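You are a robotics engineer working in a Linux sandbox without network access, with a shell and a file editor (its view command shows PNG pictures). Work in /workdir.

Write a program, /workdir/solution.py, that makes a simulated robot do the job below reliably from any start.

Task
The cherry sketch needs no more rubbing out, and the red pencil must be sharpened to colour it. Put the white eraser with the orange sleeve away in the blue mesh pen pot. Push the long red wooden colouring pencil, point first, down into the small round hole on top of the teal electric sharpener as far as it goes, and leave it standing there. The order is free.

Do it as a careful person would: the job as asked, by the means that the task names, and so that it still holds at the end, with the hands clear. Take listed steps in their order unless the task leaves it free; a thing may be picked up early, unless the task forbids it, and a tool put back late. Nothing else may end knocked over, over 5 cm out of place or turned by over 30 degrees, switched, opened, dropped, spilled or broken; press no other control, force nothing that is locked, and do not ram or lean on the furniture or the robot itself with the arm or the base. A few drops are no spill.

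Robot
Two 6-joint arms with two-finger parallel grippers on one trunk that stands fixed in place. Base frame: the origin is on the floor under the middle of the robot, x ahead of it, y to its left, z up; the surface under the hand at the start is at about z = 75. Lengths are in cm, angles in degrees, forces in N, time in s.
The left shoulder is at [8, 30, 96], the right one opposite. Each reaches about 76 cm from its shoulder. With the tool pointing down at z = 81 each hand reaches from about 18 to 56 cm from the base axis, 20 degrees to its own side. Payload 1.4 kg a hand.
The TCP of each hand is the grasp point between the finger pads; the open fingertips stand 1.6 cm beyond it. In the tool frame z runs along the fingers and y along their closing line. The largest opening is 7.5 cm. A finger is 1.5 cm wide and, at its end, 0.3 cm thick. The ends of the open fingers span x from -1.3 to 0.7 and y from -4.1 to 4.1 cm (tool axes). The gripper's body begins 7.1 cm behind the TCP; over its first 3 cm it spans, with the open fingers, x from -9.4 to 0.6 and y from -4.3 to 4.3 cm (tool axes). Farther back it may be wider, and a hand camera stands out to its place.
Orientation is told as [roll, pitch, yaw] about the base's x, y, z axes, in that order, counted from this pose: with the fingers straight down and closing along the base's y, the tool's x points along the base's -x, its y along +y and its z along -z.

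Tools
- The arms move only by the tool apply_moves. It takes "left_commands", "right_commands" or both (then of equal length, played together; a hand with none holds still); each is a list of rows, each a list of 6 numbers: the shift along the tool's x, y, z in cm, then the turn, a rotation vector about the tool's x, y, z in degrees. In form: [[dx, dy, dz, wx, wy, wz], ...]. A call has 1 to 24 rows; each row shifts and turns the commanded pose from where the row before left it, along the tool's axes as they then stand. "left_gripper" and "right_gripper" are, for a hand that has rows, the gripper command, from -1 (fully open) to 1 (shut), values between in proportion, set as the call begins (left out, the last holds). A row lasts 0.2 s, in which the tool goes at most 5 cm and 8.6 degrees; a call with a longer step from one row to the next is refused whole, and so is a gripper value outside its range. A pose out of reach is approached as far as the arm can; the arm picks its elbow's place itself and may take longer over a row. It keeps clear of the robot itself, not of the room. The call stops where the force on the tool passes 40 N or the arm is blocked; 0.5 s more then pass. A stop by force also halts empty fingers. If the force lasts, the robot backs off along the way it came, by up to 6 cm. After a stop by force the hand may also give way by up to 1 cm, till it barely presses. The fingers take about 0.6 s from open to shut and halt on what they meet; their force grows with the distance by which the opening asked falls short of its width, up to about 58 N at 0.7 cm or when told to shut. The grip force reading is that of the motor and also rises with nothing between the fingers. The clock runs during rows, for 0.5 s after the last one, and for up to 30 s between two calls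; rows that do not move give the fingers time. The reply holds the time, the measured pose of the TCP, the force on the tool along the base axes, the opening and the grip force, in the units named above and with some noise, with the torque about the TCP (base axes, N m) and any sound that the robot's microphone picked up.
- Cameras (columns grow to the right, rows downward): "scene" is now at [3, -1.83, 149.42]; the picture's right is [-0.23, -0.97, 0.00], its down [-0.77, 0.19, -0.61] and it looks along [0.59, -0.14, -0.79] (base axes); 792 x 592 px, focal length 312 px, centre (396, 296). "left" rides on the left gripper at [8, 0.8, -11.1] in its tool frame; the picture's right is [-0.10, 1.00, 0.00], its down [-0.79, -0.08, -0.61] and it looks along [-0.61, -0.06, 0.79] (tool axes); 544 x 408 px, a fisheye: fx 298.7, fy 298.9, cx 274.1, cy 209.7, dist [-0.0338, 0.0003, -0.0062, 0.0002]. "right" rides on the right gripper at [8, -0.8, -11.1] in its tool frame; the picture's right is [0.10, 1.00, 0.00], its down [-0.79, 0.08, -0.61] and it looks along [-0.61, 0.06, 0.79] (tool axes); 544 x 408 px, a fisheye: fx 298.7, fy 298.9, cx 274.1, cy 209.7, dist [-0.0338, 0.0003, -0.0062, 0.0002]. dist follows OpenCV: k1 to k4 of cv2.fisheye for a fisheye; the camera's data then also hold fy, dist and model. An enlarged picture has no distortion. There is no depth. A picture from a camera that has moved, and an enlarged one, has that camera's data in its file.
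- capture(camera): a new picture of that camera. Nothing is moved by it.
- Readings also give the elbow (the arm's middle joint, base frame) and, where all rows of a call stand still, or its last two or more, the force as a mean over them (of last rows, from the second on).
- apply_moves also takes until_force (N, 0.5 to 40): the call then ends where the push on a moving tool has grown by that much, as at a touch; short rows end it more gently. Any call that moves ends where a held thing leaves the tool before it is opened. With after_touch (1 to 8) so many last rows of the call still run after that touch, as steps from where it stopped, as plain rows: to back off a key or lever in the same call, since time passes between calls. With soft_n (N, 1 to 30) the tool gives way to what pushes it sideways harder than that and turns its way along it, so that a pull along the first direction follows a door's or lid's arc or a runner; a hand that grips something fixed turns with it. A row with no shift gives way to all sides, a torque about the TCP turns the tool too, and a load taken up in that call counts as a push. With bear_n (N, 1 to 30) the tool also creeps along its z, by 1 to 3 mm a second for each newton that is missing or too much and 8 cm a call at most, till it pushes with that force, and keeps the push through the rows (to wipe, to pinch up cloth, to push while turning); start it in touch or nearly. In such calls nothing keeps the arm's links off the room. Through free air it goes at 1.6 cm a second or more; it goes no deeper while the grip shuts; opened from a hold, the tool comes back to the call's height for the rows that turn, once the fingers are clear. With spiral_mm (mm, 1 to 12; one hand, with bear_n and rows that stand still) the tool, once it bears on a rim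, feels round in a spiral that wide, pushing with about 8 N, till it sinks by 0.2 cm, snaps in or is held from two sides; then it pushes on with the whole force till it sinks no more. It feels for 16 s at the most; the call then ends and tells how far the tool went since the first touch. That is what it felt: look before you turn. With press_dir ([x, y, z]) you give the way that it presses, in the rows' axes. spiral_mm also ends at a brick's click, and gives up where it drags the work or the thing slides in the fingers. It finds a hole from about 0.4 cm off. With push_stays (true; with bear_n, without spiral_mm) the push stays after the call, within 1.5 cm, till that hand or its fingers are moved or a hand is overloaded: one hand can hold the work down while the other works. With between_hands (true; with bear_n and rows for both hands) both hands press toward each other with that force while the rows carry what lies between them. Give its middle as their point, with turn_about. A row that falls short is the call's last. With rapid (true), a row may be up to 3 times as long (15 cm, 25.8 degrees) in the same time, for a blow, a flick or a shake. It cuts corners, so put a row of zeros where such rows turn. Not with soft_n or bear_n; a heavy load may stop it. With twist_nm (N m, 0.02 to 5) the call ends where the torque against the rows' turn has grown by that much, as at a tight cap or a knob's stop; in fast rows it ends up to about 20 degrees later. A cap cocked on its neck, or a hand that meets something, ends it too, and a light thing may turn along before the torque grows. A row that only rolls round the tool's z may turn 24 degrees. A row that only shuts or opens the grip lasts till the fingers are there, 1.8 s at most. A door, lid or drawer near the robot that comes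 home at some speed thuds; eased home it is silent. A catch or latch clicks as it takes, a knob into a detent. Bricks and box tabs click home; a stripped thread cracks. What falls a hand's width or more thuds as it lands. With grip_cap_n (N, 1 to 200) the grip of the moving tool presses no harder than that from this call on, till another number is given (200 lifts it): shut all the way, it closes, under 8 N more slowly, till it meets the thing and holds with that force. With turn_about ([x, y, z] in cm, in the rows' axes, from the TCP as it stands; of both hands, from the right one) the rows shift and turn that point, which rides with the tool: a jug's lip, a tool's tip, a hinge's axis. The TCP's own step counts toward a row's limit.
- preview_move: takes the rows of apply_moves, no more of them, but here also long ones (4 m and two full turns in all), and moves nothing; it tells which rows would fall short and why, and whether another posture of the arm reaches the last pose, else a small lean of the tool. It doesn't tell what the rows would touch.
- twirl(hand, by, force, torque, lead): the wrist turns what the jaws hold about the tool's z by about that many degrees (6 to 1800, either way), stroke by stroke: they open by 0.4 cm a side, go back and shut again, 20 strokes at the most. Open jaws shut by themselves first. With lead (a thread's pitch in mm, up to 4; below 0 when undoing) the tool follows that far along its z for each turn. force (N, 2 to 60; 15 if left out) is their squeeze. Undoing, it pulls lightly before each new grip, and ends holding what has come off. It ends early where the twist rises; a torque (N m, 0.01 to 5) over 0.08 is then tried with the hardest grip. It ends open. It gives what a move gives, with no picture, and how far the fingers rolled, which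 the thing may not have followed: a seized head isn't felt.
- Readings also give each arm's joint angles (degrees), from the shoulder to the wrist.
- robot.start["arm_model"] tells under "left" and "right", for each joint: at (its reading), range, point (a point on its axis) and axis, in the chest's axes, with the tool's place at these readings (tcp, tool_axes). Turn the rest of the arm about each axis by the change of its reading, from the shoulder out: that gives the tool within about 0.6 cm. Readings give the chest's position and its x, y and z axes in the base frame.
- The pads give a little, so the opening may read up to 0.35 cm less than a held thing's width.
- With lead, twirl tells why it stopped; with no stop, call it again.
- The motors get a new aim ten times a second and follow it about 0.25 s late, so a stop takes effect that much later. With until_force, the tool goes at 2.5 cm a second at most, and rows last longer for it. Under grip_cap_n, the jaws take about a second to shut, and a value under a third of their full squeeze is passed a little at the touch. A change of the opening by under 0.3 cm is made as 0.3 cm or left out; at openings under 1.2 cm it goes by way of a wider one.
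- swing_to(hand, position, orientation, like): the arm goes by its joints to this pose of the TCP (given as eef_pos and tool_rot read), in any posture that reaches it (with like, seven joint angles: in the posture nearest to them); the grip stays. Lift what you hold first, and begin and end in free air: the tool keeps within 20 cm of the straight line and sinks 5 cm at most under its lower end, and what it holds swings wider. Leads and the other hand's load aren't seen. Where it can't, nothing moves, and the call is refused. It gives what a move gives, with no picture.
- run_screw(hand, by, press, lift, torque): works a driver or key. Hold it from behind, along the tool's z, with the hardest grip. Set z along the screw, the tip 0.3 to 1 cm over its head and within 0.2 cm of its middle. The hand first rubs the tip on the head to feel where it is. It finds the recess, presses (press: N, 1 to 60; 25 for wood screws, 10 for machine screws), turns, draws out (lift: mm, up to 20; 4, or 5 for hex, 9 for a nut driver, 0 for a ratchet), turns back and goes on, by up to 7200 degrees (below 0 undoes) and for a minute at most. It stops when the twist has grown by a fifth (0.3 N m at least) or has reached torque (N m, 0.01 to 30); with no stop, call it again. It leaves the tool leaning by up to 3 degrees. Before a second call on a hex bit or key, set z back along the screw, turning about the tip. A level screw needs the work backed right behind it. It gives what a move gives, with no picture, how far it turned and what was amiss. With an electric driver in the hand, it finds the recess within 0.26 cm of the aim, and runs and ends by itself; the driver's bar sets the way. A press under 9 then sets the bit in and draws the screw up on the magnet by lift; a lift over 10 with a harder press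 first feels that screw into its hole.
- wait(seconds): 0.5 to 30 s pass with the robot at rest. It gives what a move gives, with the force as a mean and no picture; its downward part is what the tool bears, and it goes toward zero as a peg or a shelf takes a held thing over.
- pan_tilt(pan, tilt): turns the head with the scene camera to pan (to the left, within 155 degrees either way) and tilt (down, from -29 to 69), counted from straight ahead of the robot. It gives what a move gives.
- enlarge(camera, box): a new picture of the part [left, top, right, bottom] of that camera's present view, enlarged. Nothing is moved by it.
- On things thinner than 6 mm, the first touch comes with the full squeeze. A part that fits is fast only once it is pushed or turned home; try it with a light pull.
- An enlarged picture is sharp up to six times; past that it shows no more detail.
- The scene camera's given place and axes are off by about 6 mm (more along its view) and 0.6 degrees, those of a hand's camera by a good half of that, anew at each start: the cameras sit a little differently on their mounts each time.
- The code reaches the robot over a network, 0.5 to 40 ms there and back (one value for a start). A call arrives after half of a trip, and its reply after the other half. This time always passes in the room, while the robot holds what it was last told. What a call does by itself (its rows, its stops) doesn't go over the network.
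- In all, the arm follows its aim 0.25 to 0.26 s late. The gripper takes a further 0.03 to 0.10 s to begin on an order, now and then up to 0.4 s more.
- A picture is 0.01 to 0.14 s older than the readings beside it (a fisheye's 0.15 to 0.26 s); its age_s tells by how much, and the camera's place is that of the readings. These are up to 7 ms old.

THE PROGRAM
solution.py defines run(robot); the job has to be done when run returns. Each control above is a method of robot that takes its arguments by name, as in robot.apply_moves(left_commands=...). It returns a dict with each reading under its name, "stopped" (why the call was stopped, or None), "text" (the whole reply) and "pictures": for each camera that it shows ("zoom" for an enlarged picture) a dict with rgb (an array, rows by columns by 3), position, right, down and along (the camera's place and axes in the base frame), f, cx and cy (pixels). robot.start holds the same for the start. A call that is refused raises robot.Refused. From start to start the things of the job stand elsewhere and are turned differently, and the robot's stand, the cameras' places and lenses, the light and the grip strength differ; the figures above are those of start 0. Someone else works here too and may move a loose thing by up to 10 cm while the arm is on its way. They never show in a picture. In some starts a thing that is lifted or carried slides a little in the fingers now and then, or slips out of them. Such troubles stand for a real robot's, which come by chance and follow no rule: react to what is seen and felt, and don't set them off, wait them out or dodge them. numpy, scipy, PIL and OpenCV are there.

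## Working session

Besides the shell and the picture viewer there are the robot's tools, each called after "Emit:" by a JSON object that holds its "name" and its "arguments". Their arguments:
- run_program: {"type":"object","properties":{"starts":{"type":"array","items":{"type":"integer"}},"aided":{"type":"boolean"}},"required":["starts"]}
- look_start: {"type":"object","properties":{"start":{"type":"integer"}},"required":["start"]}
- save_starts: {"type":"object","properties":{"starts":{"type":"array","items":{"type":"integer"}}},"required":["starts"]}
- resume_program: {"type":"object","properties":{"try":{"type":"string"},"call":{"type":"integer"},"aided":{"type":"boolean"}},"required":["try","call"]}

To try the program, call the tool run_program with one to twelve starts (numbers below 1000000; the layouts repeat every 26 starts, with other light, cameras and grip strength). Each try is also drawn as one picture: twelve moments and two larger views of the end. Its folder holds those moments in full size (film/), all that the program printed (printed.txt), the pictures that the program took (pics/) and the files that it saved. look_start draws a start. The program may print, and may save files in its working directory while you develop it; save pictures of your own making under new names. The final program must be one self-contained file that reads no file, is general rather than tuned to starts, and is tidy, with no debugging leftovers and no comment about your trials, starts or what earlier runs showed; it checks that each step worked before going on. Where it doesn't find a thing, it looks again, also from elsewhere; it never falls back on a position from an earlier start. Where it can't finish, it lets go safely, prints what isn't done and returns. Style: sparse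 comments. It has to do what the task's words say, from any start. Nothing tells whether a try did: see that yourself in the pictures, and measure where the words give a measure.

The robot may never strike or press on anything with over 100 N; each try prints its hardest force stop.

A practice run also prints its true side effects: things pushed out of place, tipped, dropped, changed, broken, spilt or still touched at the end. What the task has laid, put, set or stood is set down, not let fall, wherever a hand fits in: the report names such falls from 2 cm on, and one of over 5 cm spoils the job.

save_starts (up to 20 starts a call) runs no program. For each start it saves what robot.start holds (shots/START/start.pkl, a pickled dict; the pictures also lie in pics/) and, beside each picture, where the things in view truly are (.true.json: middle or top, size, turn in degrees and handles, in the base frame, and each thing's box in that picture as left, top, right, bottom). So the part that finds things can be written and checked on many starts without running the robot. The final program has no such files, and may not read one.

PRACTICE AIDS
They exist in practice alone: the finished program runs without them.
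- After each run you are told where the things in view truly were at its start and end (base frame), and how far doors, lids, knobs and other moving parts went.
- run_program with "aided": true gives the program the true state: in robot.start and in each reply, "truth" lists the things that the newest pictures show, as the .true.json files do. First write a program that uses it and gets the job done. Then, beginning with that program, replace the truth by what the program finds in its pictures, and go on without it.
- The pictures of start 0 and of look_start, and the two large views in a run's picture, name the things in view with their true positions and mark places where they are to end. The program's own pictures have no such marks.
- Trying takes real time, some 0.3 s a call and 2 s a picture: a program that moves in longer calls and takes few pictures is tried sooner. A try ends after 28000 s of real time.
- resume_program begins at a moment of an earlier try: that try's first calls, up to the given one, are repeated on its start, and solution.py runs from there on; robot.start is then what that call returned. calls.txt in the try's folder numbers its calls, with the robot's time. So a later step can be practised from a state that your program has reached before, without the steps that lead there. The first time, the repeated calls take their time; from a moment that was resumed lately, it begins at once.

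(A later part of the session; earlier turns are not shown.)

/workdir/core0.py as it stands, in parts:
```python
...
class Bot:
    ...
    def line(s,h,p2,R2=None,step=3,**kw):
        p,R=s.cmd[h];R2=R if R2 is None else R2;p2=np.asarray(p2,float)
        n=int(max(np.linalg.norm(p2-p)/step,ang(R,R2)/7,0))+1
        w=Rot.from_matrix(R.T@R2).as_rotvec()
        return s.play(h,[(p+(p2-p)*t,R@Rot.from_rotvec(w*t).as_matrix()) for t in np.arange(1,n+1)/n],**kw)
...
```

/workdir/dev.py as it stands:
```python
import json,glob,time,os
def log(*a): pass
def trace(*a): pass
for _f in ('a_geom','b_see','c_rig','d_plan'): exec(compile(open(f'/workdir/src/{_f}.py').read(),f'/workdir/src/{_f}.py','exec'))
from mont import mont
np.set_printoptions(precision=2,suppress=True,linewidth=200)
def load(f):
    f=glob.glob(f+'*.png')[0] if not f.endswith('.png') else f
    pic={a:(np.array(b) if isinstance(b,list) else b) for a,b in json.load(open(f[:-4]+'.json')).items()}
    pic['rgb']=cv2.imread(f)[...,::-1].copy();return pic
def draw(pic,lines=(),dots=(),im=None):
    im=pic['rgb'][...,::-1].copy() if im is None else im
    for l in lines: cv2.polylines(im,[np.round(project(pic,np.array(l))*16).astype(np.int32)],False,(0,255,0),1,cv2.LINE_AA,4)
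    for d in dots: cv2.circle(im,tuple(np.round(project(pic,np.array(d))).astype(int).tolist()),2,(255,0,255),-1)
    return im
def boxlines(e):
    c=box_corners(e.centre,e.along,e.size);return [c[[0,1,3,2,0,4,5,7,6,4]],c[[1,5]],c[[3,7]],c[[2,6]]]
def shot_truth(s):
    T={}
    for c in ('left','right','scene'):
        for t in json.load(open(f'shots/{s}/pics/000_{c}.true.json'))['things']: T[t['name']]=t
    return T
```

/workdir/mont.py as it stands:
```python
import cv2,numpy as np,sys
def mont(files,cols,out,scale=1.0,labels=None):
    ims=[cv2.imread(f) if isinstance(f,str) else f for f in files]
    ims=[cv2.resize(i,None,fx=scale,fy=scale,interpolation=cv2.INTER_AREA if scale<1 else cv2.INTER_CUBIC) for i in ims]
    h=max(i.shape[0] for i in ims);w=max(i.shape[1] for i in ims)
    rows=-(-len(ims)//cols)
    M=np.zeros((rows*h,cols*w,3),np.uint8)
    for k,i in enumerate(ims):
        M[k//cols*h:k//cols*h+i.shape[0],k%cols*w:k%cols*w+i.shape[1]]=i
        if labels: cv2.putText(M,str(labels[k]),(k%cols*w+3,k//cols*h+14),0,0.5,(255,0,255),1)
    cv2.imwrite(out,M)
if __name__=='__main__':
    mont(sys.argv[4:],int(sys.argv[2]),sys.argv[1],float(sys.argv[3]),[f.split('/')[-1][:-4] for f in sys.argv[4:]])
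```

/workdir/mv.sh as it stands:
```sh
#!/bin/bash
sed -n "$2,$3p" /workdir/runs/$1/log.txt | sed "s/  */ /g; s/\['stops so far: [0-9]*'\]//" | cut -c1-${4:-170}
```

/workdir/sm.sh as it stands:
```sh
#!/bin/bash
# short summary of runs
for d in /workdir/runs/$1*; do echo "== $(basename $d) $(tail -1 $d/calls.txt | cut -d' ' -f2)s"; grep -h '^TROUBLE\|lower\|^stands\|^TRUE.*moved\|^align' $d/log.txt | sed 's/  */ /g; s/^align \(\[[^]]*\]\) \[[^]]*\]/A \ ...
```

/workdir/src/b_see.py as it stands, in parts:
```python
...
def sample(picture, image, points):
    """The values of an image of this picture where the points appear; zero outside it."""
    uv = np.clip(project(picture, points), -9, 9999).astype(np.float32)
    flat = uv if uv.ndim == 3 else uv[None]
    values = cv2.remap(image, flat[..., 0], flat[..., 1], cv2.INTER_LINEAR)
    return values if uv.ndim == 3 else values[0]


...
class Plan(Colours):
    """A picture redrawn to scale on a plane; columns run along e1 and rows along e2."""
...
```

Emit:
{"name": "run_program", "arguments": {"starts": [43,44,46,47,48,49,50,51], "aided": true}}

```text
start 43: the program ran to its end; ended at 268 s after 205 calls; force stops 0; side effects: none; picture: runs/016_start43/film.png
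truly, at the start (base frame, cm): eraser middle [65.4, -9.1, 75.6], turned 92.0 degrees; pen pot middle [53.7, -21.7, 79.9], turned 128.0 degrees; blunt colouring pencil middle [53.4, -2.0, 75.4], turned -90.0 degrees; sharpener's mouth top [56.5, 18.1, 83.0], turned -173.0 degrees; shavings tray middle [56.3, 19.4, 77.7], turned -173.0 degrees; electric pencil sharpener middle [56.7, 16.3, 80.9], turned -173.0 degrees; felt pen cap middle [71.1, -25.1, 75.6], turned -3.0 degrees; wine felt pen cap middle [72.5, -25.3, 75.6], turned 87.0 degrees; felt pen middle [71.4, -19.4, 75.6], turned -3.0 degrees; felt pen cap middle [73.9, -25.2, 75.6], turned -3.0 degrees; wine felt pen middle [72.8, -19.5, 75.6], turned 87.0 degrees; felt pen cap middle [75.2, -25.1, 75.6], turned -3.0 degrees; felt pen middle [74.2, -19.4, 75.6], turned -3.0 degrees; felt pen cap middle [76.8, -25.3, 75.6], turned -3.0 degrees; felt pen middle [75.6, -19.4, 75.6], turned -3.0 degrees; lime felt pen cap middle [78.1, -25.4, 75.6], turned -4.0 degrees
truly, at the end (base frame, cm): eraser middle [51.7, -21.9, 76.0], turned 11.0 degrees; pen pot middle [52.3, -21.5, 79.9], turned 131.0 degrees; blunt colouring pencil middle [56.3, 17.6, 91.6], turned -52.0 degrees; sharpener's mouth top [56.5, 18.1, 83.0], turned -173.0 degrees; electric pencil sharpener middle [56.7, 16.3, 80.9], turned -173.0 degrees
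truly, parts that move: left table drawer slides from 0 (shut) to 320 (open) mm: 0 at the start, 0 to 0 on the way, 0 at the end
Starting over: the fingers missed the eraser
Starting over: the pencil may have been moved
Done.

start 44: the program ran to its end; ended at 230 s after 159 calls; force stops 1, the hardest at 40 N; side effects: none; picture: runs/016_start44/film.png
truly, at the start (base frame, cm): eraser middle [51.4, -9.1, 75.6], turned -57.0 degrees; pen pot middle [50.9, -22.2, 79.9], turned -122.0 degrees; blunt colouring pencil middle [48.4, 3.0, 75.4], turned -90.0 degrees; sharpener's mouth top [49.7, 13.2, 83.0], turned 52.0 degrees; electric pencil sharpener middle [48.3, 14.3, 80.9], turned 52.0 degrees; shavings tray middle [50.8, 12.4, 77.7], turned 52.0 degrees; felt pen cap middle [66.1, -20.1, 75.6], turned -3.0 degrees; wine felt pen cap middle [67.5, -20.3, 75.6], turned 87.0 degrees; felt pen cap middle [68.9, -20.2, 75.6], turned -3.0 degrees; felt pen middle [66.4, -14.4, 75.6], turned -3.0 degrees; felt pen cap middle [70.2, -20.1, 75.6], turned -3.0 degrees; wine felt pen middle [67.8, -14.5, 75.6], turned 87.0 degrees; felt pen cap middle [71.8, -20.3, 75.6], turned -3.0 degrees; felt pen middle [69.2, -14.4, 75.6], turned -3.0 degrees; lime felt pen cap middle [73.1, -20.4, 75.6], turned -4.0 degrees; pencil sketch of cherries middle [73.5, 23.5, 75.0], its own corners [[62.5, 30.1, 75.0], [63.5, 15.4, 75.0], [84.5, 16.9, 75.0], [83.5, 31.6, 75.0]], 100% lying open
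truly, at the end (base frame, cm): eraser middle [45.9, -25.6, 76.0], turned 11.0 degrees; pen pot middle [46.3, -25.7, 79.9], turned -122.0 degrees; blunt colouring pencil middle [50.1, 12.9, 91.7], turned -64.0 degrees; sharpener's mouth top [49.8, 13.0, 83.0], turned 55.0 degrees; electric pencil sharpener middle [48.3, 14.0, 80.9], turned 55.0 degrees; shavings tray middle [50.9, 12.3, 77.7], turned 55.0 degrees; felt pen cap middle [66.1, -20.1, 75.6], turned -3.0 degrees; wine felt pen cap middle [67.5, -20.3, 75.6], turned 87.0 degrees; right table drawer middle [58.7, -70.0, 65.5], slid to 0.0 (shut 0.0, open 32.0); felt pen cap middle [68.9, -20.2, 75.6], turned -3.0 degrees; begun strawberry drawing middle [77.1, -37.6, 75.0], its own corners [[67.0, -22.5, 75.0], [66.3, -52.1, 75.0], [87.2, -52.7, 75.0], [88.0, -23.0, 75.0]], 100% lying open; felt pen cap middle [70.2, -20.1, 75.6], turned -3.0 degrees
truly, parts that move: right table drawer slides from 0 (shut) to 320 (open) mm: 0 at the start, 0 to 0 on the way, 0 at the end; left table drawer slides from 0 (shut) to 320 (open) mm: 0 at the start, 0 to 0 on the way, 0 at the end
Starting over: the pen pot or the sharpener has been moved
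Starting over: the pencil may have been moved
Starting over: the pen pot or the sharpener has been moved
Done.

start 46: the program ran to its end; ended at 185 s after 147 calls; force stops 0; side effects: none; picture: runs/016_start46/film.png
truly, at the start (base frame, cm): eraser middle [62.9, -13.5, 75.6], turned 136.0 degrees; pen pot middle [50.1, -32.4, 79.9], turned -150.0 degrees; blunt colouring pencil middle [53.4, 3.0, 75.4], turned -90.0 degrees; sharpener's mouth top [56.8, 15.3, 83.0], turned -121.0 degrees; shavings tray middle [55.6, 16.0, 77.7], turned -121.0 degrees; electric pencil sharpener middle [58.3, 14.4, 80.9], turned -121.0 degrees; felt pen cap middle [71.1, -20.1, 75.6], turned -3.0 degrees; wine felt pen cap middle [72.5, -20.3, 75.6], turned 87.0 degrees; felt pen cap middle [73.9, -20.2, 75.6], turned -3.0 degrees; felt pen middle [71.4, -14.4, 75.6], turned -3.0 degrees; felt pen cap middle [75.2, -20.1, 75.6], turned -3.0 degrees; wine felt pen middle [72.8, -14.5, 75.6], turned 87.0 degrees; felt pen cap middle [76.8, -20.3, 75.6], turned -3.0 degrees; felt pen middle [74.2, -14.4, 75.6], turned -3.0 degrees; lime felt pen cap middle [78.1, -20.4, 75.6], turned -4.0 degrees; felt pen middle [75.6, -14.4, 75.6], turned -3.0 degrees
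truly, at the end (base frame, cm): eraser middle [48.7, -37.2, 76.0], turned 170.0 degrees; pen pot middle [49.6, -37.5, 79.9], turned -149.0 degrees; blunt colouring pencil middle [56.2, 15.4, 91.6], turned -30.0 degrees; sharpener's mouth top [56.8, 15.3, 83.0], turned -121.0 degrees; shavings tray middle [55.6, 16.0, 77.7], turned -121.0 degrees; electric pencil sharpener middle [58.3, 14.4, 80.9], turned -121.0 degrees
truly, parts that move: left table drawer slides from 0 (shut) to 320 (open) mm: 0 at the start, 0 to 0 on the way, 0 at the end
Done.

start 47: the program ran to its end; ended at 269 s after 191 calls; force stops 0; side effects: none; picture: runs/016_start47/film.png
truly, at the start (base frame, cm): eraser middle [52.1, 1.1, 75.6], turned -30.0 degrees; pen pot middle [42.1, -26.1, 79.9], turned -155.0 degrees; blunt colouring pencil middle [48.4, 8.0, 75.4], turned -90.0 degrees; sharpener's mouth top [54.4, 18.0, 83.0], turned 175.0 degrees; shavings tray middle [54.5, 19.3, 77.7], turned 175.0 degrees; electric pencil sharpener middle [54.2, 16.2, 80.9], turned 175.0 degrees; felt pen cap middle [66.1, -15.1, 75.6], turned -3.0 degrees; wine felt pen cap middle [67.5, -15.3, 75.6], turned 87.0 degrees; felt pen cap middle [68.9, -15.2, 75.6], turned -3.0 degrees; felt pen cap middle [70.2, -15.1, 75.6], turned -3.0 degrees; pencil sketch of cherries middle [73.5, 28.5, 75.0], its own corners [[62.5, 35.1, 75.0], [63.5, 20.4, 75.0], [84.5, 21.9, 75.0], [83.5, 36.6, 75.0]], 100% lying open; felt pen middle [66.4, -9.4, 75.6], turned -3.0 degrees; felt pen cap middle [71.8, -15.3, 75.6], turned -3.0 degrees; wine felt pen middle [67.8, -9.5, 75.6], turned 87.0 degrees; lime felt pen cap middle [73.1, -15.4, 75.6], turned -4.0 degrees; left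 table drawer middle [58.7, 5.0, 65.5], slid to 0.0 (shut 0.0, open 32.0)
truly, at the end (base frame, cm): eraser middle [41.1, -26.4, 76.0], turned 2.0 degrees; pen pot middle [41.9, -26.2, 79.9], turned -155.0 degrees; blunt colouring pencil middle [54.8, 18.2, 91.6], turned -65.0 degrees; sharpener's mouth top [54.4, 18.0, 83.0], turned 175.0 degrees; pencil shaving middle [54.1, 20.3, 76.4], turned -115.0 degrees; shavings tray middle [54.5, 19.3, 77.7], turned 175.0 degrees; pencil shaving middle [56.4, 20.1, 76.4], turned 175.0 degrees; electric pencil sharpener middle [54.2, 16.2, 80.9], turned 175.0 degrees; right table drawer middle [58.7, -65.0, 65.5], slid to 0.0 (shut 0.0, open 32.0); pencil sketch of cherries middle [73.5, 28.5, 75.0], its own corners [[62.5, 35.1, 75.0], [63.5, 20.4, 75.0], [84.5, 21.9, 75.0], [83.5, 36.6, 75.0]], 100% lying open
truly, parts that move: left table drawer slides from 0 (shut) to 320 (open) mm: 0 at the start, 0 to 0 on the way, 0 at the end; right table drawer slides from 0 (shut) to 320 (open) mm: 0 at the start, 0 to 0 on the way, 0 at the end
Starting over: the pen pot or the sharpener has been moved
Done.

start 48: the program ran to its end; ended at 173 s after 119 calls; force stops 0; side effects: none; picture: runs/016_start48/film.png
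truly, at the start (base frame, cm): eraser middle [51.8, -10.3, 75.6], turned 134.0 degrees; pen pot middle [55.0, -20.1, 79.9], turned 126.0 degrees; blunt colouring pencil middle [53.4, 3.0, 75.4], turned -90.0 degrees; sharpener's mouth top [48.9, 26.0, 83.0], turned 139.0 degrees; electric pencil sharpener middle [47.7, 24.7, 80.9], turned 139.0 degrees; felt pen cap middle [71.1, -20.1, 75.6], turned -3.0 degrees; wine felt pen cap middle [72.5, -20.3, 75.6], turned 87.0 degrees; felt pen cap middle [73.9, -20.2, 75.6], turned -3.0 degrees; felt pen middle [71.4, -14.4, 75.6], turned -3.0 degrees; felt pen cap middle [75.2, -20.1, 75.6], turned -3.0 degrees; wine felt pen middle [72.8, -14.5, 75.6], turned 87.0 degrees; felt pen cap middle [76.8, -20.3, 75.6], turned -3.0 degrees; felt pen middle [74.2, -14.4, 75.6], turned -3.0 degrees; lime felt pen cap middle [78.1, -20.4, 75.6], turned -4.0 degrees; felt pen middle [75.6, -14.4, 75.6], turned -3.0 degrees; pencil sketch of cherries middle [78.5, 23.5, 75.0], its own corners [[67.5, 30.1, 75.0], [68.5, 15.4, 75.0], [89.5, 16.9, 75.0], [88.5, 31.6, 75.0]], 100% lying open
truly, at the end (base frame, cm): eraser middle [55.8, -20.1, 76.0], turned 12.0 degrees; pen pot middle [55.1, -20.1, 79.9], turned 127.0 degrees; blunt colouring pencil middle [48.8, 25.7, 91.6], turned -54.0 degrees; sharpener's mouth top [48.9, 26.0, 83.0], turned 139.0 degrees; electric pencil sharpener middle [47.7, 24.7, 80.9], turned 139.0 degrees
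truly, parts that move: left table drawer slides from 0 (shut) to 320 (open) mm: 0 at the start, 0 to 0 on the way, 0 at the end
Done.

start 49: the program ran to its end; ended at 140 s after 124 calls; force stops 0; side effects: none; picture: runs/016_start49/film.png
truly, at the start (base frame, cm): eraser middle [55.4, -11.8, 75.6], turned 85.0 degrees; pen pot middle [61.5, -21.9, 79.9], turned -130.0 degrees; blunt colouring pencil middle [53.4, 3.0, 75.4], turned -90.0 degrees; sharpener's mouth top [53.4, 12.8, 83.0], turned 74.0 degrees; electric pencil sharpener middle [51.7, 13.3, 80.9], turned 74.0 degrees; shavings tray middle [54.7, 12.4, 77.7], turned 74.0 degrees; felt pen cap middle [71.1, -20.1, 75.6], turned -3.0 degrees; wine felt pen cap middle [72.5, -20.3, 75.6], turned 87.0 degrees; felt pen cap middle [73.9, -20.2, 75.6], turned -3.0 degrees; felt pen middle [71.4, -14.4, 75.6], turned -3.0 degrees; felt pen cap middle [75.2, -20.1, 75.6], turned -3.0 degrees; wine felt pen middle [72.8, -14.5, 75.6], turned 87.0 degrees; felt pen cap middle [76.8, -20.3, 75.6], turned -3.0 degrees; felt pen middle [74.2, -14.4, 75.6], turned -3.0 degrees; lime felt pen cap middle [78.1, -20.4, 75.6], turned -4.0 degrees; felt pen middle [75.6, -14.4, 75.6], turned -3.0 degrees
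truly, at the end (base frame, cm): eraser middle [60.9, -22.2, 76.0], turned 8.0 degrees; pen pot middle [61.5, -21.9, 79.9], turned -130.0 degrees; blunt colouring pencil middle [64.8, -8.1, 75.4], turned -16.0 degrees; sharpener's mouth top [52.3, 2.2, 83.0], turned 90.0 degrees
truly, parts that move: left table drawer slides from 0 (shut) to 320 (open) mm: 0 at the start, 0 to 0 on the way, 0 at the end
Starting over: the pencil has turned too far in the fingers
Starting over: the pencil is out of reach
Starting over: the pencil is out of reach
Starting over: the pencil is out of reach
Starting over: the pencil is out of reach
Starting over: the pencil is out of reach
Starting over: the pencil is out of reach
Starting over: the pencil is out of reach
Starting over: the pencil is out of reach
Starting over: the pencil is out of reach
Starting over: the pencil is out of reach
Starting over: the pencil is out of reach
Not done: the red pencil does not stand in the sharpener.

start 50: the program ran to its end; ended at 155 s after 123 calls; force stops 0; side effects: none; picture: runs/016_start50/film.png
truly, at the start (base frame, cm): eraser middle [52.0, -8.5, 75.6], turned -128.0 degrees; pen pot middle [55.5, -37.7, 79.9], turned 27.0 degrees; blunt colouring pencil middle [48.4, 3.0, 75.4], turned -90.0 degrees; sharpener's mouth top [54.8, 19.7, 83.0], turned -8.0 degrees; electric pencil sharpener middle [55.0, 21.5, 80.9], turned -8.0 degrees; shavings tray middle [54.6, 18.4, 77.7], turned -8.0 degrees; felt pen cap middle [66.1, -20.1, 75.6], turned -3.0 degrees; wine felt pen cap middle [67.5, -20.3, 75.6], turned 87.0 degrees; felt pen cap middle [68.9, -20.2, 75.6], turned -3.0 degrees; felt pen middle [66.4, -14.4, 75.6], turned -3.0 degrees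; felt pen cap middle [70.2, -20.1, 75.6], turned -3.0 degrees; wine felt pen middle [67.8, -14.5, 75.6], turned 87.0 degrees; felt pen cap middle [71.8, -20.3, 75.6], turned -3.0 degrees; felt pen middle [69.2, -14.4, 75.6], turned -3.0 degrees; lime felt pen cap middle [73.1, -20.4, 75.6], turned -4.0 degrees; pencil sketch of cherries middle [73.5, 23.5, 75.0], its own corners [[62.5, 30.1, 75.0], [63.5, 15.4, 75.0], [84.5, 16.9, 75.0], [83.5, 31.6, 75.0]], 100% lying open
truly, at the end (base frame, cm): eraser middle [55.1, -37.7, 76.0], turned 169.0 degrees; pen pot middle [55.5, -37.7, 79.9], turned 27.0 degrees; blunt colouring pencil middle [54.2, 20.0, 91.6], turned -52.0 degrees; sharpener's mouth top [54.8, 19.7, 83.0], turned -8.0 degrees; electric pencil sharpener middle [55.0, 21.5, 80.9], turned -8.0 degrees; shavings tray middle [54.6, 18.5, 77.7], turned -8.0 degrees; felt pen cap middle [66.1, -20.1, 75.6], turned -3.0 degrees; right table drawer middle [58.7, -70.0, 65.5], slid to 0.0 (shut 0.0, open 32.0); wine felt pen cap middle [67.5, -20.3, 75.6], turned 87.0 degrees
truly, parts that move: right table drawer slides from 0 (shut) to 320 (open) mm: 0 at the start, 0 to 0 on the way, 0 at the end; left table drawer slides from 0 (shut) to 320 (open) mm: 0 at the start, 0 to 0 on the way, 0 at the end
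Done.

start 51: the program ran to its end; ended at 158 s after 112 calls; force stops 0; side effects: none; picture: runs/016_start51/film.png
truly, at the start (base frame, cm): eraser middle [54.7, -9.1, 75.6], turned -155.0 degrees; pen pot middle [50.6, -29.2, 79.9], turned 40.0 degrees; blunt colouring pencil middle [53.4, 3.0, 75.4], turned -90.0 degrees; sharpener's mouth top [57.8, 13.6, 83.0], turned -49.0 degrees; electric pencil sharpener middle [59.1, 14.8, 80.9], turned -49.0 degrees; shavings tray middle [56.8, 12.7, 77.7], turned -48.0 degrees; felt pen cap middle [71.1, -20.1, 75.6], turned -3.0 degrees; wine felt pen cap middle [72.5, -20.3, 75.6], turned 87.0 degrees; felt pen cap middle [73.9, -20.2, 75.6], turned -3.0 degrees; felt pen middle [71.4, -14.4, 75.6], turned -3.0 degrees; felt pen cap middle [75.2, -20.1, 75.6], turned -3.0 degrees; wine felt pen middle [72.8, -14.5, 75.6], turned 87.0 degrees; felt pen cap middle [76.8, -20.3, 75.6], turned -3.0 degrees; felt pen middle [74.2, -14.4, 75.6], turned -3.0 degrees; lime felt pen cap middle [78.1, -20.4, 75.6], turned -4.0 degrees; felt pen middle [75.6, -14.4, 75.6], turned -3.0 degrees
truly, at the end (base frame, cm): eraser middle [50.2, -28.9, 76.0], turned -176.0 degrees; pen pot middle [50.6, -29.1, 79.9], turned 41.0 degrees; blunt colouring pencil middle [57.8, 13.3, 91.6], turned -42.0 degrees; sharpener's mouth top [57.8, 13.6, 83.0], turned -49.0 degrees; electric pencil sharpener middle [59.1, 14.8, 80.9], turned -49.0 degrees; shavings tray middle [56.8, 12.7, 77.7], turned -49.0 degrees
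truly, parts that move: left table drawer slides from 0 (shut) to 320 (open) mm: 0 at the start, 0 to 0 on the way, 0 at the end
Done.
```

```bash
cd /workdir && ./sm.sh 016 1100
```

```text
== 016_start43 268.3s
 off -1.49; off -0.05; off 0.30;TRUE eraser [66.60 -9.20 75.60] 0 moved 1.2 60.50;TROUBLE the fingers missed the eraser; off -1.54; off 0.02; off 0.02;TRUE eraser [67.10 -9.20 75.70] 10 moved 0.5 117.10;TRUE pen pot [52.70 -21.60 79.90] 0 moved 1.0 135.50;TRUE pen pot [52.30 -21.40 79.90] 0 moved 0.4 138.20;TRUE eraser [51.80 -21.90 76.00] 0 moved 5.2 138.20;TROUBLE the pencil may have been moved; off -1.07; off -0.02;TRUE blunt co [53.50 -2.30 75.40] 90 moved 0.3 193.50;A [0.46 -2.44 3.55] 1.58;A [-0.06 0.29 1.01] 1.55;A [0.09 0.17 1.09] 1.80; off 1.56;TRUE blunt co [56.30 17.60 91.60] 175 moved 0.4 255.10;stands [-0.32 -1.17 13.41] 0.16;

== 016_start44 230.0s
TRUE pen pot [47.40 -24.90 79.90] 0 moved 4.4 20.60;TRUE pen pot [46.30 -25.70 79.90] 0 moved 1.4 21.50;TROUBLE the pen pot or the sharpener has been moved; off 0.62; off -0.02;TRUE eraser [51.90 -8.40 75.70] 5 moved 0.9 69.50;TRUE eraser [45.90 -25.60 76.00] 0 moved 5.9 84.20;TROUBLE the pencil may have been moved;TROUBLE the pen pot or the sharpener has been moved; off 1.21; off 0.01;TRUE blunt co [48.50 3.60 75.40] 90 moved 0.6 144.80;A [-2.32 2.05 2.67] 6.37;A [-0.15 0.37 2.31] 0.41;A [0.17 -0.05 1.09] 0.84; off 1.61;TRUE electric [48.40 14.00 81.00] 1 moved 0.3 213.80;stands [0.72 -0.08 13.16] -0.12;

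== 016_start46 185.1s
TRUE pen pot [49.70 -37.50 79.90] 0 moved 5.1 18.90; off 0.86; off -0.06;TRUE eraser [63.30 -13.30 75.70] 4 moved 0.5 51.10;TRUE eraser [48.70 -37.20 76.00] 0 moved 6.8 68.00; off 0.73; off 0.06;TRUE blunt co [53.50 3.30 75.40] 90 moved 0.3 106.70;A [-0.71 0.34 4.29] 0.49;A [0.31 0.17 1.28] 1.59;A [-0.20 -0.00 1.06] 0.51; off -0.46;TRUE blunt co [56.20 15.40 91.60] 175 moved 0.6 172.10;stands [-1.01 0.20 13.02] -0.24;

== 016_start47 268.7s
 off 0.09;TRUE eraser [51.90 0.50 75.60] 1 moved 0.6 37.10;TRUE eraser [41.10 -26.40 76.00] 0 moved 6.3 55.60;TROUBLE the pen pot or the sharpener has been moved; off 0.06;TRUE blunt co [48.60 7.80 75.40] 90 moved 0.3 134.10;A [0.44 -1.30 2.03] 2.08;A [-0.04 0.01 1.15] 2.21; off 1.48;stands [1.07 0.53 13.19] -0.05;

== 016_start48 172.7s
 off 0.17;TRUE eraser [52.10 -10.00 75.60] 0 moved 0.4 40.90;TRUE eraser [55.80 -20.10 76.00] 0 moved 6.6 60.10; off 0.38;TRUE blunt co [53.50 3.80 75.40] 90 moved 0.8 90.20;A [1.34 0.74 4.64] 4.65;A [0.18 0.15 0.82] 0.85; off 1.46;TRUE blunt co [48.80 25.70 91.60] 177 moved 0.3 158.90;stands [-0.30 -0.57 13.17] -0.11;

== 016_start49 140.3s
 off 0.25;TRUE eraser [55.70 -12.10 75.60] 1 moved 0.4 39.80;TRUE eraser [60.90 -22.20 76.00] 0 moved 6.7 58.60; off 0.42;TRUE electric [51.80 13.00 80.90] 0 moved 0.3 88.10;TRUE blunt co [53.90 3.30 75.60] 91 moved 0.6 88.10;TRUE electric [50.90 3.00 81.90] 26 moved 10.3 96.90;TROUBLE the pencil has turned too far in the fingers;TRUE electric [50.80 1.60 80.90] 0 moved 1.9 112.60; off 3.86;TRUE blunt co [65.20 -8.30 75.40] 90 moved 0.5 119.50;TRUE electric [50.50 2.20 80.90] 0 moved 0.5 121.80;TRUE blunt co [64.80 -8.10 75.40] 90 moved 0.4 121.80;TROUBLE the pencil is out of reach;TROUBLE the pencil is out of reach;TROUBLE the pencil is out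 of reach;TROUBLE the pencil is out of reach;TROUBLE the pencil is out of reach;TROUBLE the pencil is out of reach;TROUBLE the pencil is out of reach;TROUBLE the pencil is out of reach;TROUBLE the pencil is out of reach;TROUBLE the pencil is out of reach;TROUBLE the pencil is out of reach;

== 016_start50 155.3s
 off 0.17;TRUE eraser [52.60 -8.80 75.60] 0 moved 0.7 35.80;TRUE eraser [55.10 -37.70 76.00] 0 moved 6.5 53.50; off 0.28;TRUE blunt co [48.60 2.50 75.40] 90 moved 0.5 82.20;A [0.78 0.50 4.53] 4.74;A [0.23 0.06 0.94] 1.79; off 1.68;stands [-1.23 0.69 13.22] -0.01;

== 016_start51 158.4s
 off 0.04;TRUE eraser [54.60 -8.80 75.60] 2 moved 0.3 35.60;TRUE eraser [50.30 -29.00 76.00] 0 moved 5.7 51.50; off 0.04;A [0.43 -0.62 3.55] 1.28;A [-0.01 0.09 0.88] 0.94; off 1.54;stands [0.02 -0.73 13.14] -0.14;
```

```bash
cd /workdir && n=$(grep -n "turned too far" runs/016_start49/log.txt | head -1 | cut -d: -f1); ./mv.sh 016_start49 $((n-26)) $((n+22)) 210
```

```text
 sight pencil ([47.02 3.83 75.40 63.81 4.55 75.40] 0.65 16.30 [1.00 1.00])
grasp right 4.36 [48.77 3.90 76.71] 30.00 3.60 [0.00 0.00 6.00]
 mv r 76.50 at [48.63 3.97 83.24] err [-0.14 0.07 0.53] 0.50 F [-6.0, -3.1, -0.5] w 3.57 
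 sight pencil ([47.00 3.36 75.40 64.14 4.03 75.40] 0.65 16.10 [1.00 0.99])
grasp right 3.82 [48.75 3.43 76.71] 30.00 3.60 [0.00 0.00 3.00]
 mv r 78.40 at [48.98 3.71 80.60] err [0.23 0.28 0.89] 1.00 F [0.5, 0.6, 2.5] w 3.57 
 sight pencil ([47.05 3.38 75.40 64.63 4.10 75.40] 0.65 14.55 [1.00 0.80])
 mv r 79.50 at [48.68 3.39 79.71] err [0.12 0.22 0.50] 0.70 F [1.6, 1.7, 1.3] w 3.57 
 mv r 80.90 at [48.79 3.44 78.47] err [0.23 0.27 0.86] 1.10 F [-0.8, -0.2, 2.6] w 3.57 
 mv r 82.00 at [48.72 3.37 77.52] err [0.22 0.23 0.87] 0.90 F [-0.4, 1.5, 0.7] w 3.57 
 mv r 83.20 at [48.66 3.40 77.14] err [0.19 0.25 1.19] 0.90 F [1.0, 2.4, 3.3] w 3.57 
 mv r 84.30 at [48.66 3.41 77.10] err [0.17 0.26 1.85] 0.90 F [-0.2, 1.2, 5.3] w 3.57 
 mv r 85.40 at [48.65 3.43 77.07] err [0.16 0.28 2.52] 1.00 F [-1.3, -1.2, 9.1] w 3.57 
 mv r 86.40 at [48.66 3.40 77.13] err [0.17 0.25 1.23] 1.00 F [-0.2, -0.1, 3.8] w 3.57 
 lower: off 0.42
TRUE electric [51.80 13.00 80.90] 0 moved 0.3 88.10 [48.98 3.77 77.28]
TRUE blunt co [53.90 3.30 75.60] 91 moved 0.6 88.10 [48.98 3.77 77.28]
 mv r 88.10 at [48.98 3.77 77.28] err [0.49 0.62 1.38] 2.10 F [0.1, 1.3, 2.1] w 0.61 
 mv r 90.10 at [48.29 3.61 79.65] err [-0.20 0.46 -1.75] 0.90 F [-2.0, -2.0, -4.6] w 0.61 true [53.0, 3.2, 77.6] -91.0 89 inhand [ 0.68 -0.62 0.4 ]
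 mv l 92.70 at [36.41 46.16 93.82] err [-0.19 -0.11 -0.19] 0.40 F [1.0, -0.9, -0.2] w 4.49 
TRUE electric [50.90 3.00 81.90] 26 moved 10.3 96.90 [52.66 -9.03 84.78]
 mv r 96.90 at [52.66 -9.03 84.78] err [-1.11 0.51 -1.77] 3.50 F [-0.2, 1.9, -3.6] w 0.44 ['heard: thud'] true [60.7, -7.2, 75.4] 163.0 90 inhand [ 7.43 -9. 4.17]
 mv l 100.80 at [51.97 0.90 91.23] err [0.23 0.08 0.71] 1.10 F [0.3, 0.5, 2.6] w 4.49 
 sight offered ([56.27 -1.05 85.53 54.15 -6.83 86.59] 0.75 5.35 [-0.41 -0.50]) 3.31 7.65 2.46
 mv l 102.30 at [51.97 0.90 91.22] err [0.23 0.08 0.70] 1.00 F [-0.7, -0.6, 1.6] w 4.49 
 mv l 104.40 at [49.35 4.74 93.64] err [0.31 -0.15 -0.36] 0.20 F [4.3, -1.7, -0.8] w 4.49 
TROUBLE the pencil has turned too far in the fingers
 mv l 108.00 at [37.02 46.17 93.73] err [0.42 -0.10 -0.28] 0.40 F [4.7, 2.4, 0.1] w 4.49 
TRUE electric [50.80 1.60 80.90] 0 moved 1.9 112.60 [49.29 -4.12 81.29]
 mv r 112.60 at [49.29 -4.12 81.29] err [0.39 -2.12 0.60] 3.80 F [1.0, -3.9, 2.4] w 0.44 true [65.2, -8.6, 75.4] -17.0 90 inhand [-7.08 -3.76 9.59]
 mv r 113.90 at [49.42 -4.22 81.02] err [0.52 -2.22 1.93] 3.90 F [1.9, -2.9, 9.1] w 0.44 true [65.3, -8.6, 75.4] -17.0 90 inhand [-7.05 -3.65 9.45]
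 mv r 115.30 at [49.68 -4.40 80.69] err [0.78 -2.40 3.20] 4.20 F [-1.2, -4.8, 12.1] w 0.44 true [65.4, -8.6, 75.4] -15.0 90 inhand [-6.9 -3.47 9.24]
 mv r 116.60 at [50.02 -4.53 80.35] err [1.12 -2.53 4.46] 4.50 F [-3.5, -7.8, 17.3] w 0.44 true [65.5, -8.7, 75.4] 163.0 90 inhand [-6.71 -3.49 8.95]
 mv r 118.00 at [49.99 -4.52 80.55] err [1.09 -2.52 1.00] 4.50 F [1.2, -4.5, 3.5] w 0.44 true [65.5, -8.7, 75.4] 163.0 90 inhand [-6.66 -3.4 9.14]
 lower: off 3.86
TRUE blunt co [65.20 -8.30 75.40] 90 moved 0.5 119.50 [49.84 -5.40 80.67]
 mv r 119.50 at [49.84 -5.40 80.67] err [0.94 -3.40 1.12] 6.30 F [-0.8, -7.4, 5.2] w 2.38 
TRUE electric [50.50 2.20 80.90] 0 moved 0.5 121.80 [48.72 -2.87 85.30]
TRUE blunt co [64.80 -8.10 75.40] 90 moved 0.4 121.80 [48.72 -2.87 85.30]
 mv r 121.80 at [48.72 -2.87 85.30] err [-0.18 -0.87 -1.25] 2.50 F [1.0, -0.9, -2.5] w 2.41 
 mv r 123.60 at [48.81 -2.28 91.63] err [-0.09 -0.28 -0.92] 1.20 F [0.7, 0.1, -2.2] w 2.45 
 mv r 127.40 at [36.45 -46.16 93.70] err [-0.15 0.11 -0.31] 0.50 F [4.8, -2.6, 0.6] w 2.45 
front 41.75
search sharpener [56.00 -6.00 75.00] ([52.67 1.82 86.80] [1.00 0.00 0.00])
search pen pot [56.00 -6.00 75.00] [61.75 -22.06 84.82]
scene stands [0.59 -11.74 1.82 0.11 -2.21 5.57]
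 pencil? ([63.27 -15.33 75.40 67.64 -0.25 75.40] 0.90 14.75 [1.00 -0.50])
search pencil [56.00 -6.00 75.00] [65.17 -8.75 75.40]@-106
TROUBLE the pencil is out of reach
```

View /workdir/runs/016_start49/film.png

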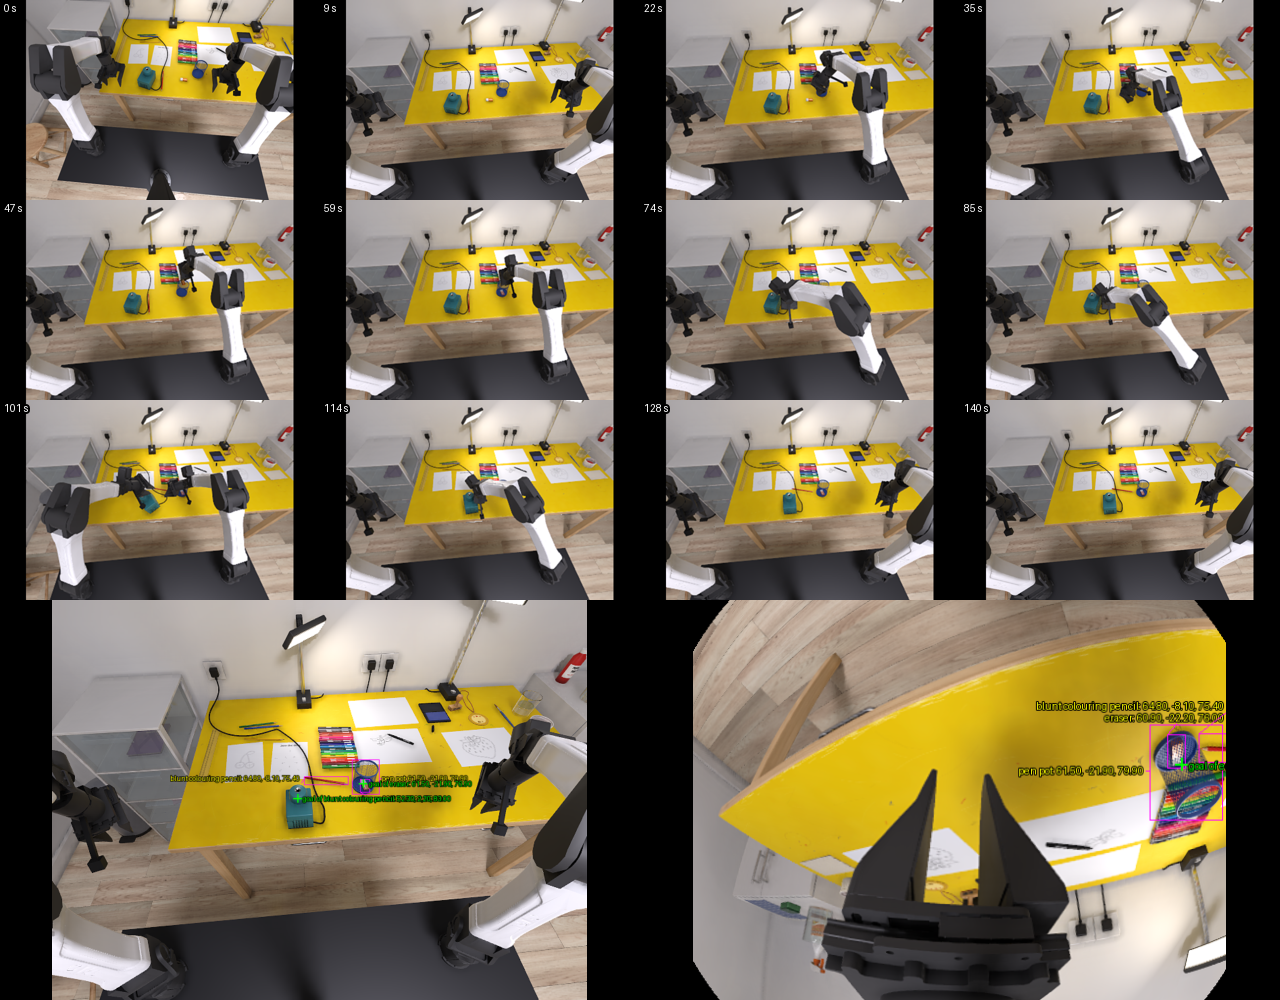

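```bash
cd /workdir && ls runs/016_start49/pics | grep png | sed 's/.png//' | tr '\n' ' ' | cut -c1-700; python3 - <<'E'
import cv2,glob,numpy as np
fs=sorted(glob.glob('runs/016_start49/pics/*_right.png'));print(fs)
z=sorted(glob.glob('runs/016_start49/pics/*_zoom.png'))
ims=[cv2.imread(f) for f in fs[-3:]]
o=cv2.imread(z[0]);o=cv2.resize(o,None,fx=408/o.shape[0],fy=408/o.shape[0])
cv2.imwrite('/tmp/m.png',np.vstack([np.hstack(ims[:2]),np.hstack([ims[2],cv2.resize(o,(544,408))])]))
E
```

```text
000_left 000_right 000_scene 007_scene 008_zoom 009_zoom 010_zoom 011_zoom 015_zoom 016_right 017_zoom 021_zoom 022_right 023_zoom 027_right 028_zoom 041_zoom 042_right 045_zoom 046_right 061_zoom 062_zoom 063_zoom 064_zoom 065_zoom 069_zoom 070_right 072_zoom 073_right 075_right 092_left 108_zoom 109_zoom 110_zoom 112_zoom 113_zoom 114_zoom 115_zoom 116_zoom 117_zoom 118_zoom 119_zoom 120_zoom 121_zoom 122_zoom 123_zoom 124_zoom 125_zoom 126_zoom 127_zoom 128_zoom 129_zoom 130_zoom 132_zoom 133_zoom 134_zoom 135_zoom 136_zoom 137_zoom 138_zoom 139_zoom 140_zoom 141_zoom 142_zoom 143_zoom 144_zoom 
['runs/016_start49/pics/000_right.png', 'runs/016_start49/pics/016_right.png', 'runs/016_start49/pics/022_right.png', 'runs/016_start49/pics/027_right.png', 'runs/016_start49/pics/042_right.png', 'runs/016_start49/pics/046_right.png', 'runs/016_start49/pics/070_right.png', 'runs/016_start49/pics/073_right.png', 'runs/016_start49/pics/075_right.png']
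```

View /tmp/m.png

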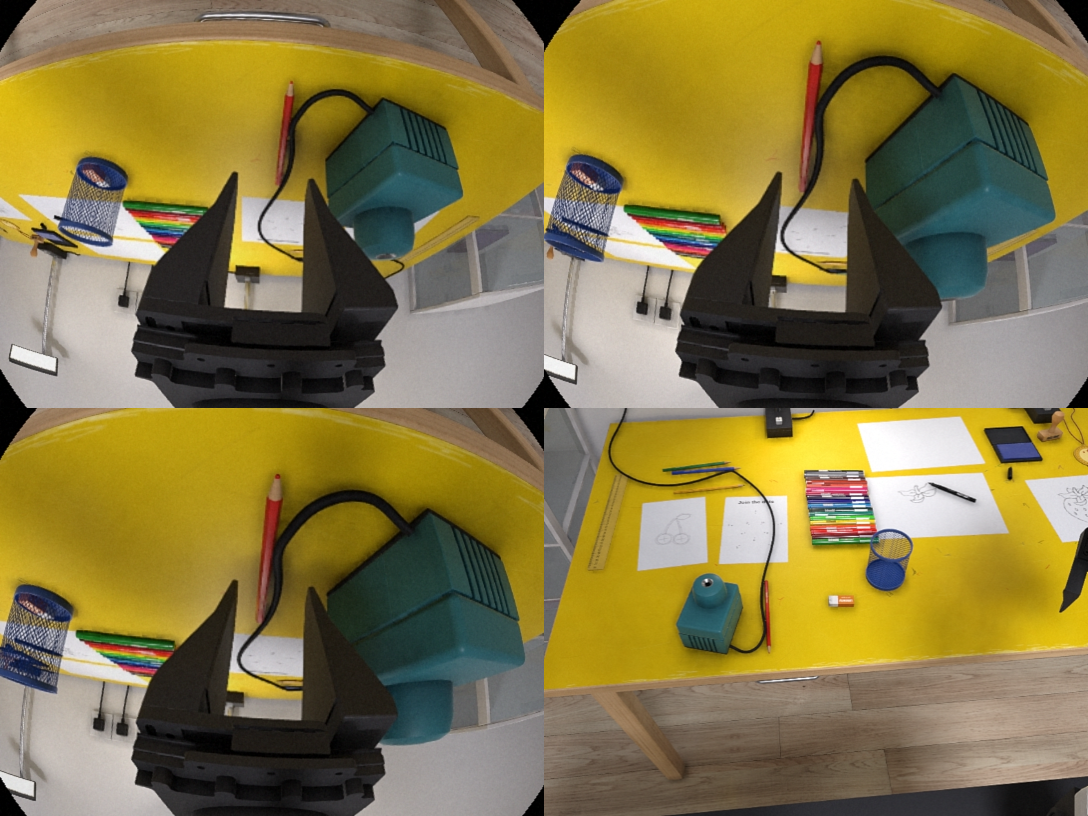

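```bash
cd /workdir && cat > t11.py <<'E'
from dev import *
ims=[]
for s in list(range(26))+[30,32]:
    pic=load(f'shots/{s}/pics/000_scene.png');T=shot_truth(s)
    if 'blunt colouring pencil' not in T: T=shot_truth((s+26)%52)
    c=np.array(T['blunt colouring pencil']['centre'])
    plan=Plan(pic,c,(12,14),0.1,-Y,-X)
    im=sample(pic,pic['rgb'],plan.points)[...,::-1].copy()
    cv2.putText(im,str(s),(3,20),0,0.7,(255,0,0),2);ims.append(im)
cv2.imwrite('/tmp/m.png',np.vstack([np.hstack(ims[i:i+7]) for i in range(0,28,7)]))
E
python3 t11.py
```

```text
(no output)
```

View /tmp/m.png

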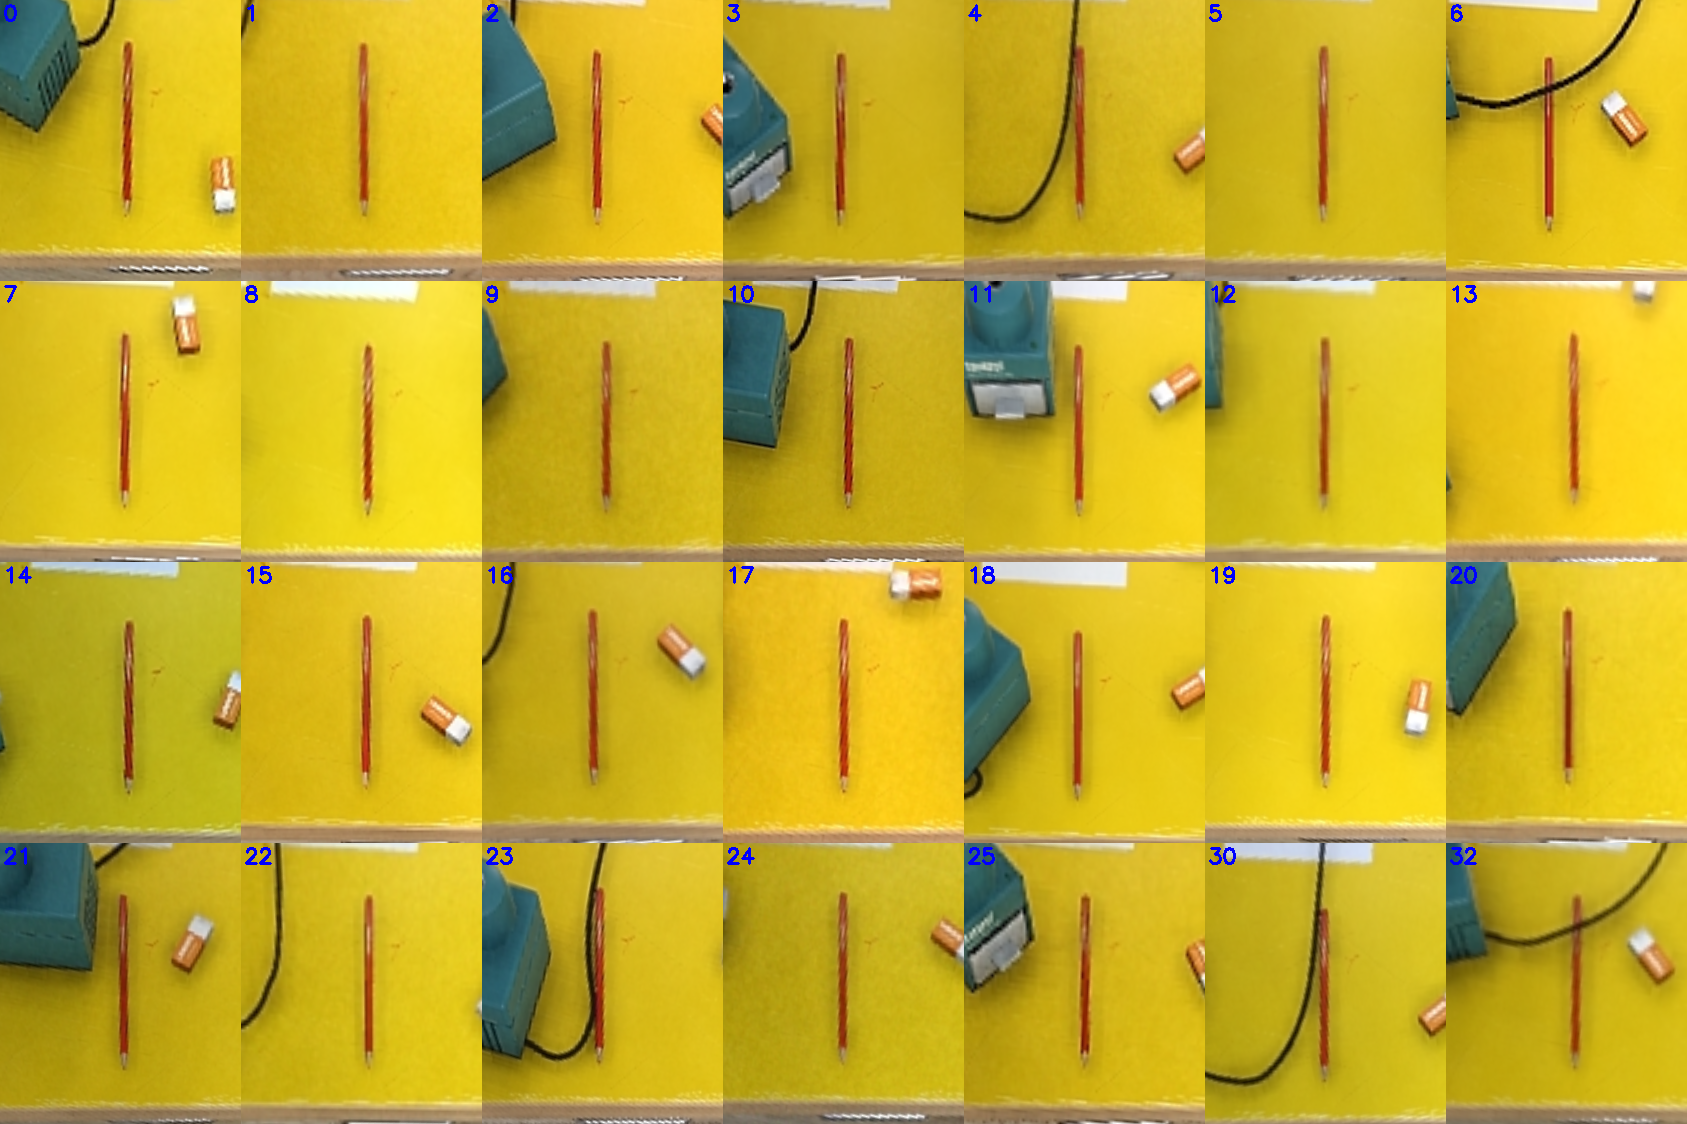

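```bash
cd /workdir && cat > t12.py <<'E'
from dev import *
ims=[]
for f,c in (('070_right',[53.4,3.8,75.35]),('073_right',[53.4,3.6,75.35]),('075_right',[53.4,3.6,75.35]),('065_zoom',[53.4,3,75.35]),('061_zoom',[53.4,3,75.35])):
    pic=load('runs/016_start49/pics/'+f);plan=Plan(pic,np.array(c),(6,11),0.04,-Y,-X)
    im=sample(pic,pic['rgb'],plan.points)[...,::-1].copy()
    m=np.zeros_like(im);m[plan.dark]=255;m[plan.red]=(0,0,255)
    for k in range(0,im.shape[0],25): cv2.line(im,(0,k),(8,k),(0,0,0));cv2.line(m,(0,k),(8,k),(0,255,0))
    ims.append(np.vstack([im,m]))
cv2.imwrite('/tmp/m.png',np.hstack(ims))
E
python3 t12.py
```

```text
(no output)
```

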